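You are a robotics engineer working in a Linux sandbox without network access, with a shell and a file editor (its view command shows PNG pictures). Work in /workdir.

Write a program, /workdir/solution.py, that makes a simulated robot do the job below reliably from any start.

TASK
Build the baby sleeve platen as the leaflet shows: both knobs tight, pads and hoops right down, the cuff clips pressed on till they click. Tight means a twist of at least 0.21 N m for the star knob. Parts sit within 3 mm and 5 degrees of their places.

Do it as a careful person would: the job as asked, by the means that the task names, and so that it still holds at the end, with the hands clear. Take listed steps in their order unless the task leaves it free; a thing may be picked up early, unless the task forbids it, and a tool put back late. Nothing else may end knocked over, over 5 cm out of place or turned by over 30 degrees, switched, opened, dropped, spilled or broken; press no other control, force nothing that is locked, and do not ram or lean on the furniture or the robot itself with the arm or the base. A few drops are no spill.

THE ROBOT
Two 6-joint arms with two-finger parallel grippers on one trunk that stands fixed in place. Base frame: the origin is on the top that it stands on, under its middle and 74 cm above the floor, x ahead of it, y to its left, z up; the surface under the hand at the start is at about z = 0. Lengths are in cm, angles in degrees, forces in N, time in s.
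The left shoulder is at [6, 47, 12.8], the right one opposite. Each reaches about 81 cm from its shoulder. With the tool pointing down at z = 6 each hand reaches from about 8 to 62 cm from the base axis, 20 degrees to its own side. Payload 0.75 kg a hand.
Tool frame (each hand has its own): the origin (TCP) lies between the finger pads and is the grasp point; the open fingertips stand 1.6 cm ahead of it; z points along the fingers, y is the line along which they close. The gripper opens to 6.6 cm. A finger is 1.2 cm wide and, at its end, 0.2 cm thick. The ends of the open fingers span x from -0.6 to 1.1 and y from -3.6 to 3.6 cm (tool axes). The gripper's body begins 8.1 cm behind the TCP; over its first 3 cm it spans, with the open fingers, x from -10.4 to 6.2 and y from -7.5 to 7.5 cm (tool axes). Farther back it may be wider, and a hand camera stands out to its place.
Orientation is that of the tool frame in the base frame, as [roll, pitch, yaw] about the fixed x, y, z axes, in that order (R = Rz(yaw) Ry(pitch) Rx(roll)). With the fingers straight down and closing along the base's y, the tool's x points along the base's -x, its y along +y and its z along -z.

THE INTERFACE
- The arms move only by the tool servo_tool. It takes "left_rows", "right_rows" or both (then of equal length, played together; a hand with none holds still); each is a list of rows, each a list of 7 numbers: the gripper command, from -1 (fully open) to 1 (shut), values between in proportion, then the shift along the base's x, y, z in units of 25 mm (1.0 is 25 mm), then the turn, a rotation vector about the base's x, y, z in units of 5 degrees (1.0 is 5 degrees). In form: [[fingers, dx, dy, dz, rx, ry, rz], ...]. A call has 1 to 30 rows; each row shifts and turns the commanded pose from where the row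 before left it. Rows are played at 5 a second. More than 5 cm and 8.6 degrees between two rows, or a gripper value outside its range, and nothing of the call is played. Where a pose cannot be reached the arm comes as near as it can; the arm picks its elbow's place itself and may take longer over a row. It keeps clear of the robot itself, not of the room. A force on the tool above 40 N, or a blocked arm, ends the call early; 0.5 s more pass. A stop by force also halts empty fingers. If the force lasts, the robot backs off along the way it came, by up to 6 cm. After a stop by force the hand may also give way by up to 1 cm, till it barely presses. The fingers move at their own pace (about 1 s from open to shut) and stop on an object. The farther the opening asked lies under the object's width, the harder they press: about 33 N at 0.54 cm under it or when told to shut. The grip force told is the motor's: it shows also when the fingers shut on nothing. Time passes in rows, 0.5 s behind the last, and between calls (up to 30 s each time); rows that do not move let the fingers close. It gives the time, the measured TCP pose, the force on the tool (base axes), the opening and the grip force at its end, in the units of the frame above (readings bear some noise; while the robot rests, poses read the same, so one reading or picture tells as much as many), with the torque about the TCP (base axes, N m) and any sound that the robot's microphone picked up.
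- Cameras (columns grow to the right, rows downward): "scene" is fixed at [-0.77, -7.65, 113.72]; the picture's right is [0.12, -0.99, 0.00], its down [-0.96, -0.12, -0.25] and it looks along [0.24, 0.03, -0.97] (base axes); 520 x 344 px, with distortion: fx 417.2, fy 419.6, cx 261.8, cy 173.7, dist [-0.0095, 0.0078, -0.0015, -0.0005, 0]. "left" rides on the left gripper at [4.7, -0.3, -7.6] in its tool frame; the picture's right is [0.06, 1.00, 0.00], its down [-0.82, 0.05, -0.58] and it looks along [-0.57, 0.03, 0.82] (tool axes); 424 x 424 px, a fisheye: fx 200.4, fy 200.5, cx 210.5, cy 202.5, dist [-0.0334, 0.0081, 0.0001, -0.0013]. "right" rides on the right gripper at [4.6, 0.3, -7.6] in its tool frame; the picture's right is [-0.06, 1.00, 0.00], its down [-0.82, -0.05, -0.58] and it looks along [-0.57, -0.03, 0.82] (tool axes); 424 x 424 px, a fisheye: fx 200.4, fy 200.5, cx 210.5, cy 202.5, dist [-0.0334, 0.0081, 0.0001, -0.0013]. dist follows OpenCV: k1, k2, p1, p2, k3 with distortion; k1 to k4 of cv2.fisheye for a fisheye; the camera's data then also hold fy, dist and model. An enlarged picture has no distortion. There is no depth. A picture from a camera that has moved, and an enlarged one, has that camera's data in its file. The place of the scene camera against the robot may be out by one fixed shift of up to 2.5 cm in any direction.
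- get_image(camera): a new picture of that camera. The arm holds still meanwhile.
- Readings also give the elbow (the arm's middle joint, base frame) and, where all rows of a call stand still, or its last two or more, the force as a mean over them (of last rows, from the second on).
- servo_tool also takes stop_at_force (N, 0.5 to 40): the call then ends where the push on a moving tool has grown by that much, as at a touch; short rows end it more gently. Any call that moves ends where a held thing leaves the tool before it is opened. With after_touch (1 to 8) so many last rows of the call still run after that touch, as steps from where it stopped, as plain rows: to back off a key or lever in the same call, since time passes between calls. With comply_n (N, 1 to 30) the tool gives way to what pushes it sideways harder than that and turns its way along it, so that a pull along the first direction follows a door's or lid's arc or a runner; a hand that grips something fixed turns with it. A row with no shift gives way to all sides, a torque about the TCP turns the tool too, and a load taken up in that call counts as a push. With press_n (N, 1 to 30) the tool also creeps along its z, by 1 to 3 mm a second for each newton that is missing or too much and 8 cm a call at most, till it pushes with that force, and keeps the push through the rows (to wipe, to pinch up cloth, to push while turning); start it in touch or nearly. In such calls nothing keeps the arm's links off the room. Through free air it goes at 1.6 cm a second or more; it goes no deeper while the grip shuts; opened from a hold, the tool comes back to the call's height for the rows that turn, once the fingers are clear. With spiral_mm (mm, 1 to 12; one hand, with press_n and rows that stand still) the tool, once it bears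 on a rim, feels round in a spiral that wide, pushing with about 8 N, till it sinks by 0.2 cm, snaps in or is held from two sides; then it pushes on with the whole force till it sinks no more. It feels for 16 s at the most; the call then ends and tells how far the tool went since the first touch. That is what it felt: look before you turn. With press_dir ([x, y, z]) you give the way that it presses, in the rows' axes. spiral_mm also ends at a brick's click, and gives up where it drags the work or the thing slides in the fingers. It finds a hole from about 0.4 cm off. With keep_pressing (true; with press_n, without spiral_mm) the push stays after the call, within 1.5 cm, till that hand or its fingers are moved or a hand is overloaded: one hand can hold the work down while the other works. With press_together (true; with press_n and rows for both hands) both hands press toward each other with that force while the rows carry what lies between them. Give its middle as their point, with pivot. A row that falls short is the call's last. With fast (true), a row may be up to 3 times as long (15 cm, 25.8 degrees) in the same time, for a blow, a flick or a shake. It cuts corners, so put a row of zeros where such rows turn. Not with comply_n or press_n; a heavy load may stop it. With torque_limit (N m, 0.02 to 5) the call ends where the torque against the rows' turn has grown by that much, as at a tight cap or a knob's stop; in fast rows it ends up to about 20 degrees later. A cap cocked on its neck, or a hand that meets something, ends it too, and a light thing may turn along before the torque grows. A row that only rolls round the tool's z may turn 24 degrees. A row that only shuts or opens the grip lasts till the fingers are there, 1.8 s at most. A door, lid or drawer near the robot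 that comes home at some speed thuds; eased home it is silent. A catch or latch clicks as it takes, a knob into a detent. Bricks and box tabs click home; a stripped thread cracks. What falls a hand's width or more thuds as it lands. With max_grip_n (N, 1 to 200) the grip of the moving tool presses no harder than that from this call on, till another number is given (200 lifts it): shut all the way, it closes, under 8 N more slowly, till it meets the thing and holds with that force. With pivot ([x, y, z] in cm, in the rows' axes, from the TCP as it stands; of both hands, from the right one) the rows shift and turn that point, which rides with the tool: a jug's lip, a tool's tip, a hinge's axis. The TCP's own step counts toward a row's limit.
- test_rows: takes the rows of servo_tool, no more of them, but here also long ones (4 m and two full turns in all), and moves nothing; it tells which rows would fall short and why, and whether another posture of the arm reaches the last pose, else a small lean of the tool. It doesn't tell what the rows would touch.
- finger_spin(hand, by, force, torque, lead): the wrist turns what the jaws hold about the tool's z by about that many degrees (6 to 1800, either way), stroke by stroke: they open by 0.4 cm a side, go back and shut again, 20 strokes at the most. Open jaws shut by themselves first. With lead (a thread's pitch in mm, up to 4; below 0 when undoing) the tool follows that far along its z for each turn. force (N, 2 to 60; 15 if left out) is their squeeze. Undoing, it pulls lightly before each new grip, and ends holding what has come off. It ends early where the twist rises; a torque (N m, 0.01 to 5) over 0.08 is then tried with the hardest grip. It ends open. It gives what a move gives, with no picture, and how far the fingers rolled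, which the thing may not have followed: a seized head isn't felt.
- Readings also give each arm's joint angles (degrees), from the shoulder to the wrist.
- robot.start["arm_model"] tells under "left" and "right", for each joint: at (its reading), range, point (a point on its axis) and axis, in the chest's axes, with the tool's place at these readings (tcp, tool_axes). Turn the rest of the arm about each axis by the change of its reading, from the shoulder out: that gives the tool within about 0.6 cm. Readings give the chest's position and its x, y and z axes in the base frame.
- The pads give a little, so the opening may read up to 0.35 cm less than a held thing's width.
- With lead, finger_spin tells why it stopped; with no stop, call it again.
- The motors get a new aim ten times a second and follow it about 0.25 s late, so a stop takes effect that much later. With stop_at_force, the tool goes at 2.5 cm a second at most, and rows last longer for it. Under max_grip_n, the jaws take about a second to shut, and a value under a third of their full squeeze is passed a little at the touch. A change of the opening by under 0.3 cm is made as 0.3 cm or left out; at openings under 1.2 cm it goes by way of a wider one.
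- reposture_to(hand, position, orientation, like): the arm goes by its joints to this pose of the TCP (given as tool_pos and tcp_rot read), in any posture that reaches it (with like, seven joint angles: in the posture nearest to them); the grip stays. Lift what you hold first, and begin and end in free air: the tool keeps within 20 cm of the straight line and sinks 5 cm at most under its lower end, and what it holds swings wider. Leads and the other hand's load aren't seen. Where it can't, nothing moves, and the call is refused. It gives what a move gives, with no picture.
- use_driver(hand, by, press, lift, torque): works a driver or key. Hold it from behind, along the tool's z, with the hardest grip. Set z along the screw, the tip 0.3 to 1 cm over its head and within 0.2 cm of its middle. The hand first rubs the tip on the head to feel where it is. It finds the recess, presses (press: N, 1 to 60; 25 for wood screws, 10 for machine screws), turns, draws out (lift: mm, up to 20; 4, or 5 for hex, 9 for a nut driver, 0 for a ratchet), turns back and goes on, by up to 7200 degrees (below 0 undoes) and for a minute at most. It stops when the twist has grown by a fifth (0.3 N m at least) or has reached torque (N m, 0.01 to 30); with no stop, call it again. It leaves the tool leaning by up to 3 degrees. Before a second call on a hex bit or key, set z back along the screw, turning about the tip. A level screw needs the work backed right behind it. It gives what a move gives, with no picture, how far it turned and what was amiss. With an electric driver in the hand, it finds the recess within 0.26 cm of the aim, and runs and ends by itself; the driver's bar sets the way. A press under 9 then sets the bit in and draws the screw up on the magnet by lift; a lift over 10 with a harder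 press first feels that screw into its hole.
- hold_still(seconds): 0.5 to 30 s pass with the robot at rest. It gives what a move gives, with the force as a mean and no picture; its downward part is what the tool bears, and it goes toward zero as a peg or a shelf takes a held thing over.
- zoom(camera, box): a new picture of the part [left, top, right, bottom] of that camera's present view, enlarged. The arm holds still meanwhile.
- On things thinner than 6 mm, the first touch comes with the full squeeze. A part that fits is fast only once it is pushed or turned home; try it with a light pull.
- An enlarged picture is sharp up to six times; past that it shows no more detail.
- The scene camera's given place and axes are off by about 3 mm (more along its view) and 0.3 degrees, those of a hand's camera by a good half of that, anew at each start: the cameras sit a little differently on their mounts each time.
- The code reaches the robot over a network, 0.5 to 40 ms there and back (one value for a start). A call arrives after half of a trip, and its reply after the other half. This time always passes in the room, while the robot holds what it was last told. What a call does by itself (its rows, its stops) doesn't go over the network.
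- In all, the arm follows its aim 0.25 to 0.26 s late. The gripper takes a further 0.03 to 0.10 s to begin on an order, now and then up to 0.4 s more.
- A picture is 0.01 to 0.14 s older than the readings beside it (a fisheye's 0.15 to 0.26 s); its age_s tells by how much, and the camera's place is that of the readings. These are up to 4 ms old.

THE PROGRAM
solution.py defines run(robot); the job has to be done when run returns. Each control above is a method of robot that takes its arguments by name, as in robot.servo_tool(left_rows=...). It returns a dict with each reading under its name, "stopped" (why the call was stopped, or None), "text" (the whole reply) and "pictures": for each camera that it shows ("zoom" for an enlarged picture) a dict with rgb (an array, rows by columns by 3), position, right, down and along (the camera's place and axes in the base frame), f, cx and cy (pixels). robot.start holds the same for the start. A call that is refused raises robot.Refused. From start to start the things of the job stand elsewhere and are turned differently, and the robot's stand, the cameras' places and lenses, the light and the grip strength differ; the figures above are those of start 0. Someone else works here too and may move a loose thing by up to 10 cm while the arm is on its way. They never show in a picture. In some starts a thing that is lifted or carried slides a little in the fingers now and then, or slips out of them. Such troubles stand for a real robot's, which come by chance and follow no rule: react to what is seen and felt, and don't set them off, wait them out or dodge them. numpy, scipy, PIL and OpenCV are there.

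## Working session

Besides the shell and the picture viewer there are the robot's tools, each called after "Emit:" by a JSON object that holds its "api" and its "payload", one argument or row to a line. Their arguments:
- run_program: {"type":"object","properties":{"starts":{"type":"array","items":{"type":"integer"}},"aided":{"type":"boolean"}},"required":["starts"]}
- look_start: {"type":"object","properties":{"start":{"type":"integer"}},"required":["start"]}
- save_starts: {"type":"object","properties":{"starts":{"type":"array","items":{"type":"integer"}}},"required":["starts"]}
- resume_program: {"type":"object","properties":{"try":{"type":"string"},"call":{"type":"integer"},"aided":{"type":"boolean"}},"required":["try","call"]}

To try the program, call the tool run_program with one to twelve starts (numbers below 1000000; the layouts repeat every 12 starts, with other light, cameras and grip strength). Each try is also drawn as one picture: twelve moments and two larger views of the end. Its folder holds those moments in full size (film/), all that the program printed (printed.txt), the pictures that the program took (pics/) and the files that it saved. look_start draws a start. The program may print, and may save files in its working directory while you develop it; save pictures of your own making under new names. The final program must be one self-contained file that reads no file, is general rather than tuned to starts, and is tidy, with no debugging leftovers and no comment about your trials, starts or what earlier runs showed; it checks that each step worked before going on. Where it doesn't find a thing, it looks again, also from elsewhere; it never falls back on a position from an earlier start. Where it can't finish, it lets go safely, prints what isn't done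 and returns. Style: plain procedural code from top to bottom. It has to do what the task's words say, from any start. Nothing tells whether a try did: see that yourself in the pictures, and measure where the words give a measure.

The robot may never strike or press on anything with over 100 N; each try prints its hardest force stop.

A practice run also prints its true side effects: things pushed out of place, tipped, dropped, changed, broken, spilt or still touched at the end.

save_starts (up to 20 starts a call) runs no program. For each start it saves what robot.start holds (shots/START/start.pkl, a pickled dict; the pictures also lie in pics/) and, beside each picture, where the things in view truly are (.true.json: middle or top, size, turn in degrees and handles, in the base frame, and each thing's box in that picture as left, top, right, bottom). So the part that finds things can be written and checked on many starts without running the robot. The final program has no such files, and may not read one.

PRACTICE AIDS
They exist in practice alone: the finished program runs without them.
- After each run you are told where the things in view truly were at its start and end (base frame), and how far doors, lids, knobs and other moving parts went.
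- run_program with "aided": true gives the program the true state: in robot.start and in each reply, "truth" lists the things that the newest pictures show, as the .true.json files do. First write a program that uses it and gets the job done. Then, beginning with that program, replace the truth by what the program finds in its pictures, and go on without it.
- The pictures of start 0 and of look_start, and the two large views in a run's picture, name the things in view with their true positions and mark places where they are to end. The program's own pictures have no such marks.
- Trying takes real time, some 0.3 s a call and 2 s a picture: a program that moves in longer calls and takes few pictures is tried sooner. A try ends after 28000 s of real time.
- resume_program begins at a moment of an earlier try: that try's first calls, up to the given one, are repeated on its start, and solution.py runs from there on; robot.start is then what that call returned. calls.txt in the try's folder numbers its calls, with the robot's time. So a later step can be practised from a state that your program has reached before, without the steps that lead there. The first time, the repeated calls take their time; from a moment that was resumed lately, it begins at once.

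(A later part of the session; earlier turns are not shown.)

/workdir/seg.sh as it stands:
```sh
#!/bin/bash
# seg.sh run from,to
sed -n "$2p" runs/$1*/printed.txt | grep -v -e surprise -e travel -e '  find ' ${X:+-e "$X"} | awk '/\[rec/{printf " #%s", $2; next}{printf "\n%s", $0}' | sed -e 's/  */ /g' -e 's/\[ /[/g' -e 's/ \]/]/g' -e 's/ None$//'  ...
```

View /workdir/m.png

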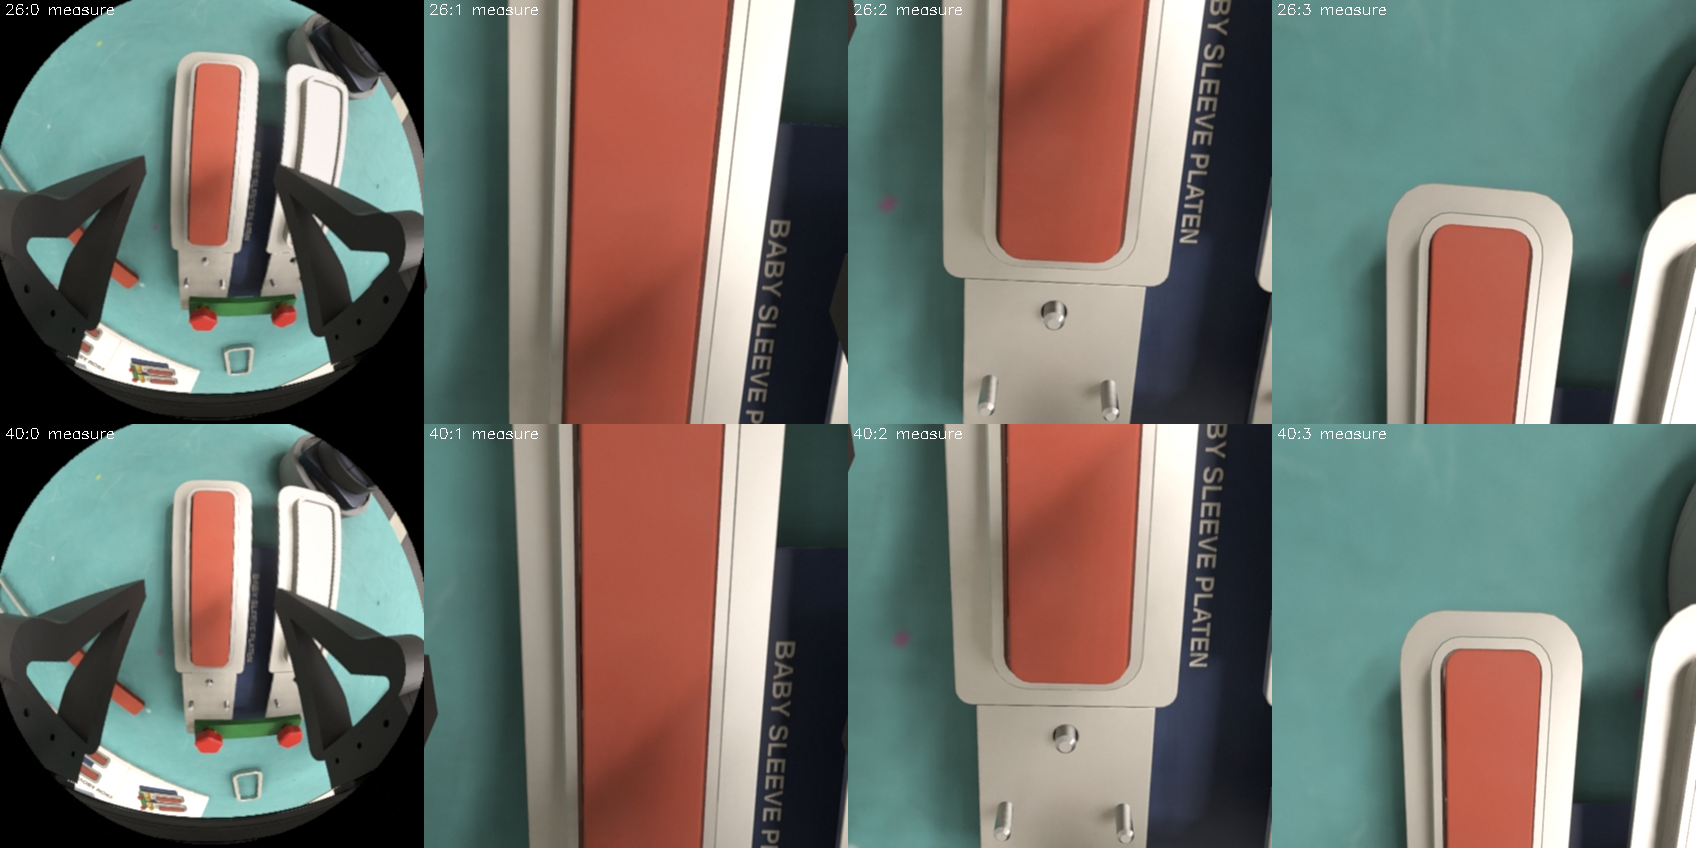

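```bash
cd /workdir && W=190 ./seg.sh 028 1515,1545 | cut -c1-150; n=$(sed -n 1484,1528p runs/028*/printed.txt | grep -A1 "measure pad" | tail -1 | sed 's/.*rec \([0-9]*\).*/\1/'); echo; echo $n; python3 dev/v.py 028 s1.0 c4 40 $n
```

```text
 orient platen [0.03 -0.02 -0.07 -0.22 0.15 0.14] 0.55 588 sd [0.01 0.01 0.01 0.15 0.13 0.04] #444
 orient loose [0.21 -0.18 0.15 0.22 -0.42 -0.67] 0.26 8 sd [0.55 0.49 0.56 1.88 1.69 1.4] #445
 measure pad [0.21 0.24 0.56 -2.02 4.78 0.05] 0.94 260 #446 #447
 support 8 [0.02 0.01 -0.06 0.54 0.48 0.11] 0.53 746 [0.01 0.01 0.01 0.09 0.1 0.03] #448
 support 1 [-0.03 -0. 0.11 0.08 0.11 -0.03] 0.69 444 [0.01 0.01 0.02 0.16 0.17 0.03]
 state [[0.3, 0.03, 0.01], [0.34, 0.04, 1.03]] [0.8 4.9 -0.1]
 MARK 33 pad call 1877
 plan pad [9.5 7. 8. 5.5]
PLAN pad left 9 True [-7.8 -4.5 5.] 5.5
 orient platen [0.04 0.48 -0.29 1.94 -1.4 -0.2] 0.57 93 sd [0.06 0.09 0.15 0.48 0.51 0.47] #449
 orient loose [0.71 -0.07 0.3 -0.17 -0.49 -0.14] 0.23 47 sd [0.17 0.04 0.06 0.89 0.27 0.66] #450
 measure pad [-0.67 0.11 -0.2 -0.05 -0. 2.7] 0.11 21 #451
Trying again: the pad is not where it was
 MARK 34 pad call 1881
 plan pad [9.5 7.2 7.9 5.7]
PLAN pad left 1 True [-7.8 -4.5 5.] 5.7

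446
```

View /workdir/m.png

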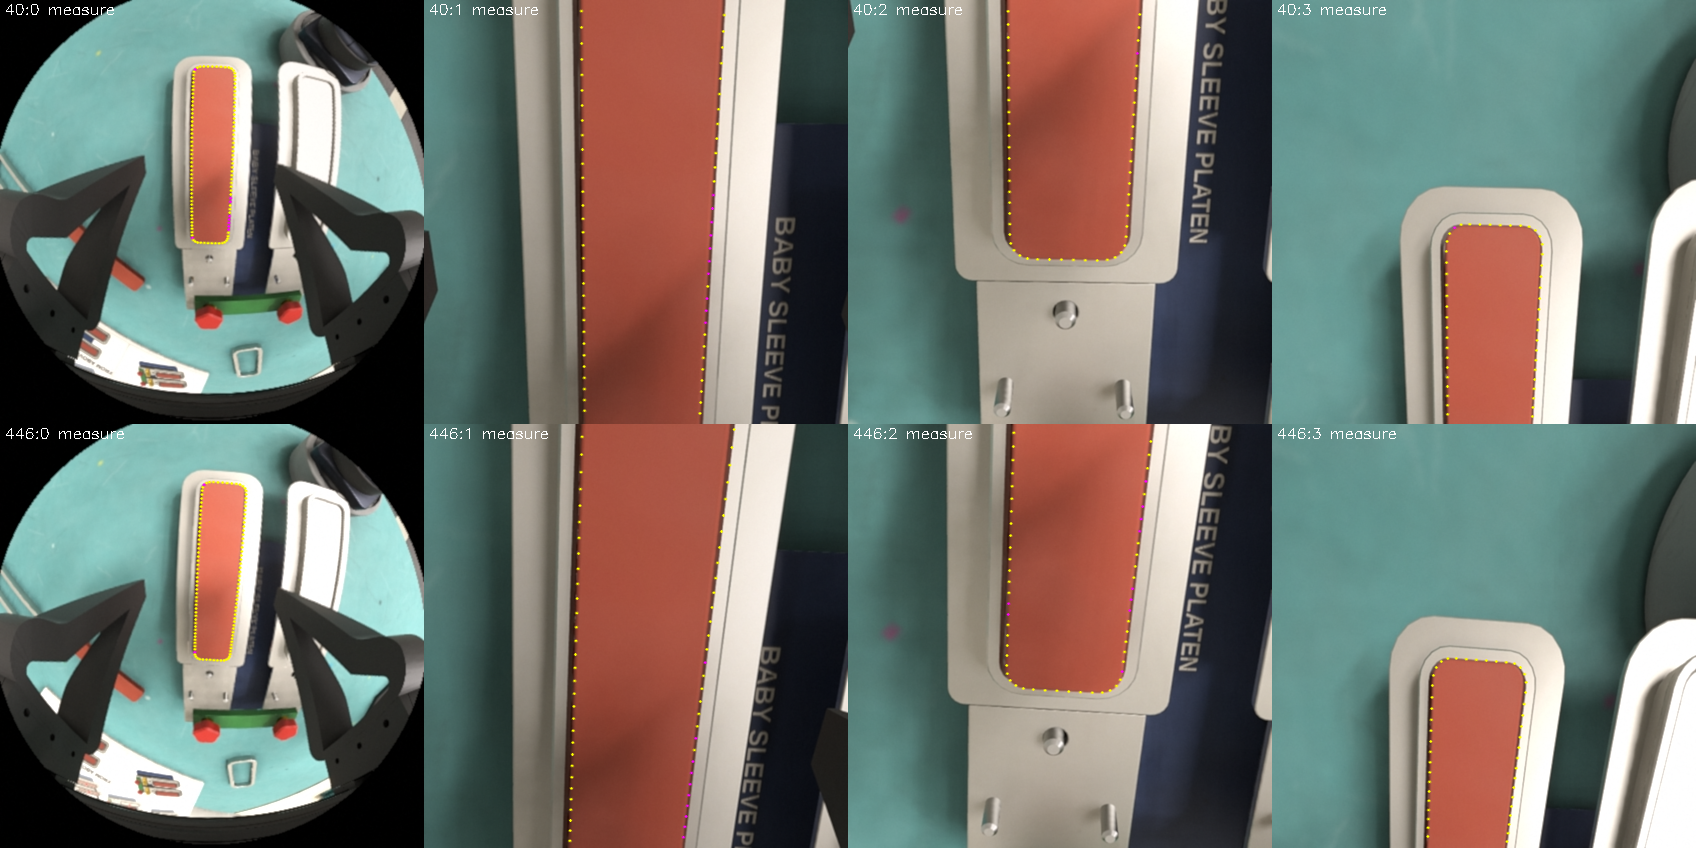

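```bash
cd /workdir && cat > solution.py <<'E'
def run(robot):
    seen = {}
    for cam in ('left', 'scene', 'right'):
        r = robot.get_image(camera=cam)
        T = r['truth']
        T = T['things'] if isinstance(T, dict) else T
        for t in T:
            seen[t['name'], tuple(t['centre'])] = t
    for t in seen.values():
        if t['centre'][2] > 2 and t['name'] != 'leaflet':
            print({k: v for k, v in t.items() if k not in ('box', 'size')})
E
```

```text
(no output)
```

Emit:
{"api": "resume_program", "payload": {
  "try": "028_start1",
  "call": 980,
  "aided": true
}}

```text
start 1: the program ran to its end; ended at 1163 s after 3 calls; force stops 0; side effects: bp bed1 is still touched; picture: runs/029_start1/film.png
truly, at the start (base frame, cm): platen base middle [20.4, 7.0, 3.2], turned 40.0 degrees; bed riser middle [30.4, 33.6, 1.5], turned -103.0 degrees; sleeve bed middle [11.1, 29.4, 0.8], turned 175.0 degrees; bed pad middle [39.2, 15.0, 0.5], turned -90.0 degrees; small hoop middle [43.1, 33.4, 0.7], turned -129.0 degrees; bed riser middle [28.2, -17.7, 1.5], turned -66.0 degrees; sleeve bed middle [11.4, -26.4, 0.8], turned 122.0 degrees; bed pad middle [37.0, -3.4, 0.5], turned -91.0 degrees; small hoop middle [41.3, -23.0, 0.7], turned 93.0 degrees; bridge bar middle [45.5, 0.8, 0.5], turned 163.0 degrees; cuff clip middle [21.4, 50.2, 0.8], turned 50.0 degrees; star knob middle [42.4, 47.5, 1.2], turned -125.0 degrees; cuff clip middle [28.1, -34.9, 0.8], turned 79.0 degrees; leaflet middle [63.1, 10.3, 13.3], turned -90.0 degrees
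truly, at the end (base frame, cm): platen base middle [20.2, 7.4, 3.2], turned 42.0 degrees; bed riser middle [17.5, 10.9, 2.5], turned 42.0 degrees; sleeve bed middle [20.7, 1.9, 4.8], turned 41.0 degrees; bed pad middle [17.4, -1.1, 5.7], turned -139.0 degrees; small hoop middle [43.1, 33.4, 0.7], turned -129.0 degrees; bed riser middle [23.3, 4.2, 2.5], turned 42.0 degrees; sleeve bed middle [14.8, 8.4, 5.1], turned 43.0 degrees; bed pad middle [37.0, -3.4, 0.5], turned -91.0 degrees; small hoop middle [41.3, -23.0, 0.7], turned 93.0 degrees; bridge bar middle [26.3, 13.0, 4.9], turned -138.0 degrees; cuff clip middle [21.4, 50.2, 0.8], turned 50.0 degrees; star knob middle [23.3, 16.3, 6.6], turned 56.0 degrees; cuff clip middle [28.1, -34.9, 0.8], turned 79.0 degrees; star knob middle [29.4, 9.5, 6.6], turned -120.0 degrees
{'name': 'platen base', 'centre': [20.2, 7.4, 3.2], 'yaw': 42.0, 'tilt': 0, 'foot_top_z': [0.0, 6.4]}
{'name': 'bed riser', 'centre': [17.5, 10.9, 2.5], 'yaw': 42.0, 'tilt': 0, 'foot_top_z': [1.0, 4.0]}
{'name': 'sleeve bed', 'centre': [20.7, 1.9, 4.8], 'yaw': 41.0, 'tilt': 0, 'foot_top_z': [4.0, 5.6]}
{'name': 'bed pad', 'centre': [17.4, -1.1, 5.7], 'yaw': -139.0, 'tilt': 0, 'foot_top_z': [5.2, 6.1]}
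{'name': 'bed riser', 'centre': [23.3, 4.2, 2.5], 'yaw': 42.0, 'tilt': 0, 'foot_top_z': [1.0, 4.0]}
{'name': 'sleeve bed', 'centre': [14.8, 8.4, 5.1], 'yaw': 43.0, 'tilt': 1, 'foot_top_z': [4.0, 6.1]}
{'name': 'bridge bar', 'centre': [26.3, 13.0, 4.9], 'yaw': -138.0, 'tilt': 0, 'foot_top_z': [4.4, 5.4]}
{'name': 'star knob', 'centre': [23.3, 16.3, 6.6], 'yaw': 56.0, 'tilt': 0, 'foot_top_z': [5.4, 7.7]}
{'name': 'star knob', 'centre': [29.4, 9.5, 6.6], 'yaw': -120.0, 'tilt': 0, 'foot_top_z': [5.4, 7.7]}
```

Emit:
{"api": "resume_program", "payload": {
  "try": "028_start1",
  "call": 1012,
  "aided": true
}}

```text
start 1: the program ran to its end; ended at 1191 s after 3 calls; force stops 0; side effects: bp bed1 is still touched; picture: runs/030_start1/film.png
truly, at the start (base frame, cm): platen base middle [20.4, 7.0, 3.2], turned 40.0 degrees; bed riser middle [30.4, 33.6, 1.5], turned -103.0 degrees; sleeve bed middle [11.1, 29.4, 0.8], turned 175.0 degrees; bed pad middle [39.2, 15.0, 0.5], turned -90.0 degrees; small hoop middle [43.1, 33.4, 0.7], turned -129.0 degrees; bed riser middle [28.2, -17.7, 1.5], turned -66.0 degrees; sleeve bed middle [11.4, -26.4, 0.8], turned 122.0 degrees; bed pad middle [37.0, -3.4, 0.5], turned -91.0 degrees; small hoop middle [41.3, -23.0, 0.7], turned 93.0 degrees; bridge bar middle [45.5, 0.8, 0.5], turned 163.0 degrees; cuff clip middle [21.4, 50.2, 0.8], turned 50.0 degrees; star knob middle [42.4, 47.5, 1.2], turned -125.0 degrees; cuff clip middle [28.1, -34.9, 0.8], turned 79.0 degrees; leaflet middle [63.1, 10.3, 13.3], turned -90.0 degrees
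truly, at the end (base frame, cm): platen base middle [20.2, 7.4, 3.2], turned 42.0 degrees; bed riser middle [17.5, 10.9, 2.5], turned 42.0 degrees; sleeve bed middle [20.7, 1.9, 4.8], turned 41.0 degrees; bed pad middle [17.4, -1.0, 5.7], turned -139.0 degrees; small hoop middle [43.1, 33.4, 0.7], turned -129.0 degrees; bed riser middle [23.3, 4.2, 2.5], turned 42.0 degrees; sleeve bed middle [14.8, 8.4, 5.1], turned 43.0 degrees; bed pad middle [37.0, -3.4, 0.5], turned -91.0 degrees; small hoop middle [41.3, -23.0, 0.7], turned 93.0 degrees; bridge bar middle [26.3, 13.0, 4.9], turned -138.0 degrees; cuff clip middle [21.4, 50.2, 0.8], turned 50.0 degrees; star knob middle [23.3, 16.3, 6.6], turned 56.0 degrees; cuff clip middle [28.1, -34.9, 0.8], turned 79.0 degrees; star knob middle [29.4, 9.5, 6.6], turned -120.0 degrees
{'name': 'platen base', 'centre': [20.2, 7.4, 3.2], 'yaw': 42.0, 'tilt': 0, 'foot_top_z': [0.0, 6.4]}
{'name': 'bed riser', 'centre': [17.5, 10.9, 2.5], 'yaw': 42.0, 'tilt': 0, 'foot_top_z': [1.0, 4.0]}
{'name': 'sleeve bed', 'centre': [20.7, 1.9, 4.8], 'yaw': 41.0, 'tilt': 0, 'foot_top_z': [4.0, 5.6]}
{'name': 'bed pad', 'centre': [17.4, -1.0, 5.7], 'yaw': -139.0, 'tilt': 0, 'foot_top_z': [5.2, 6.1]}
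{'name': 'bed riser', 'centre': [23.3, 4.2, 2.5], 'yaw': 42.0, 'tilt': 0, 'foot_top_z': [1.0, 4.0]}
{'name': 'sleeve bed', 'centre': [14.8, 8.4, 5.1], 'yaw': 43.0, 'tilt': 1, 'foot_top_z': [4.0, 6.1]}
{'name': 'bridge bar', 'centre': [26.3, 13.0, 4.9], 'yaw': -138.0, 'tilt': 0, 'foot_top_z': [4.4, 5.4]}
{'name': 'star knob', 'centre': [23.3, 16.3, 6.6], 'yaw': 56.0, 'tilt': 0, 'foot_top_z': [5.4, 7.7]}
{'name': 'star knob', 'centre': [29.4, 9.5, 6.6], 'yaw': -120.0, 'tilt': 0, 'foot_top_z': [5.4, 7.7]}
```

Emit:
{"api": "resume_program", "payload": {
  "try": "028_start1",
  "call": 1877,
  "aided": true
}}

```text
start 1: the program ran to its end; ended at 1973 s after 3 calls; force stops 0; side effects: bp bed1 is still touched; picture: runs/031_start1/film.png
truly, at the start (base frame, cm): platen base middle [20.4, 7.0, 3.2], turned 40.0 degrees; bed riser middle [30.4, 33.6, 1.5], turned -103.0 degrees; sleeve bed middle [11.1, 29.4, 0.8], turned 175.0 degrees; bed pad middle [39.2, 15.0, 0.5], turned -90.0 degrees; small hoop middle [43.1, 33.4, 0.7], turned -129.0 degrees; bed riser middle [28.2, -17.7, 1.5], turned -66.0 degrees; sleeve bed middle [11.4, -26.4, 0.8], turned 122.0 degrees; bed pad middle [37.0, -3.4, 0.5], turned -91.0 degrees; small hoop middle [41.3, -23.0, 0.7], turned 93.0 degrees; bridge bar middle [45.5, 0.8, 0.5], turned 163.0 degrees; cuff clip middle [21.4, 50.2, 0.8], turned 50.0 degrees; star knob middle [42.4, 47.5, 1.2], turned -125.0 degrees; cuff clip middle [28.1, -34.9, 0.8], turned 79.0 degrees; leaflet middle [63.1, 10.3, 13.3], turned -90.0 degrees
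truly, at the end (base frame, cm): platen base middle [20.2, 7.4, 3.2], turned 42.0 degrees; bed riser middle [17.5, 10.9, 2.5], turned 42.0 degrees; sleeve bed middle [20.7, 2.0, 4.8], turned 41.0 degrees; bed pad middle [17.3, -0.9, 5.7], turned -139.0 degrees; small hoop middle [43.1, 33.4, 0.7], turned -129.0 degrees; bed riser middle [23.3, 4.2, 2.5], turned 42.0 degrees; sleeve bed middle [14.8, 8.4, 5.1], turned 43.0 degrees; bed pad middle [37.0, -3.4, 0.5], turned -91.0 degrees; small hoop middle [41.3, -23.0, 0.7], turned 93.0 degrees; bridge bar middle [26.4, 13.0, 4.9], turned -138.0 degrees; cuff clip middle [21.4, 50.2, 0.8], turned 50.0 degrees; star knob middle [23.4, 16.3, 6.6], turned 56.0 degrees; cuff clip middle [28.1, -34.9, 0.8], turned 79.0 degrees; star knob middle [29.4, 9.6, 6.6], turned -119.0 degrees
{'name': 'platen base', 'centre': [20.2, 7.4, 3.2], 'yaw': 42.0, 'tilt': 0, 'foot_top_z': [0.0, 6.4]}
{'name': 'bed riser', 'centre': [17.5, 10.9, 2.5], 'yaw': 42.0, 'tilt': 0, 'foot_top_z': [1.0, 4.0]}
{'name': 'sleeve bed', 'centre': [20.7, 2.0, 4.8], 'yaw': 41.0, 'tilt': 0, 'foot_top_z': [4.0, 5.6]}
{'name': 'bed pad', 'centre': [17.3, -0.9, 5.7], 'yaw': -139.0, 'tilt': 0, 'foot_top_z': [5.2, 6.1]}
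{'name': 'bed riser', 'centre': [23.3, 4.2, 2.5], 'yaw': 42.0, 'tilt': 0, 'foot_top_z': [1.0, 4.0]}
{'name': 'sleeve bed', 'centre': [14.8, 8.4, 5.1], 'yaw': 43.0, 'tilt': 1, 'foot_top_z': [4.0, 6.1]}
{'name': 'bridge bar', 'centre': [26.4, 13.0, 4.9], 'yaw': -138.0, 'tilt': 0, 'foot_top_z': [4.4, 5.4]}
{'name': 'star knob', 'centre': [23.4, 16.3, 6.6], 'yaw': 56.0, 'tilt': 0, 'foot_top_z': [5.4, 7.7]}
{'name': 'star knob', 'centre': [29.4, 9.6, 6.6], 'yaw': -119.0, 'tilt': 0, 'foot_top_z': [5.4, 7.7]}
```

```bash
cd /workdir && python3 dev/v.py 028 s1.0 c4 42 448 && python3 dev/v.py 028 s2 c2 38 444 && cp m.png m2.png && python3 dev/v.py 028 s1.0 c4 42 448
```

```text
(no output)
```

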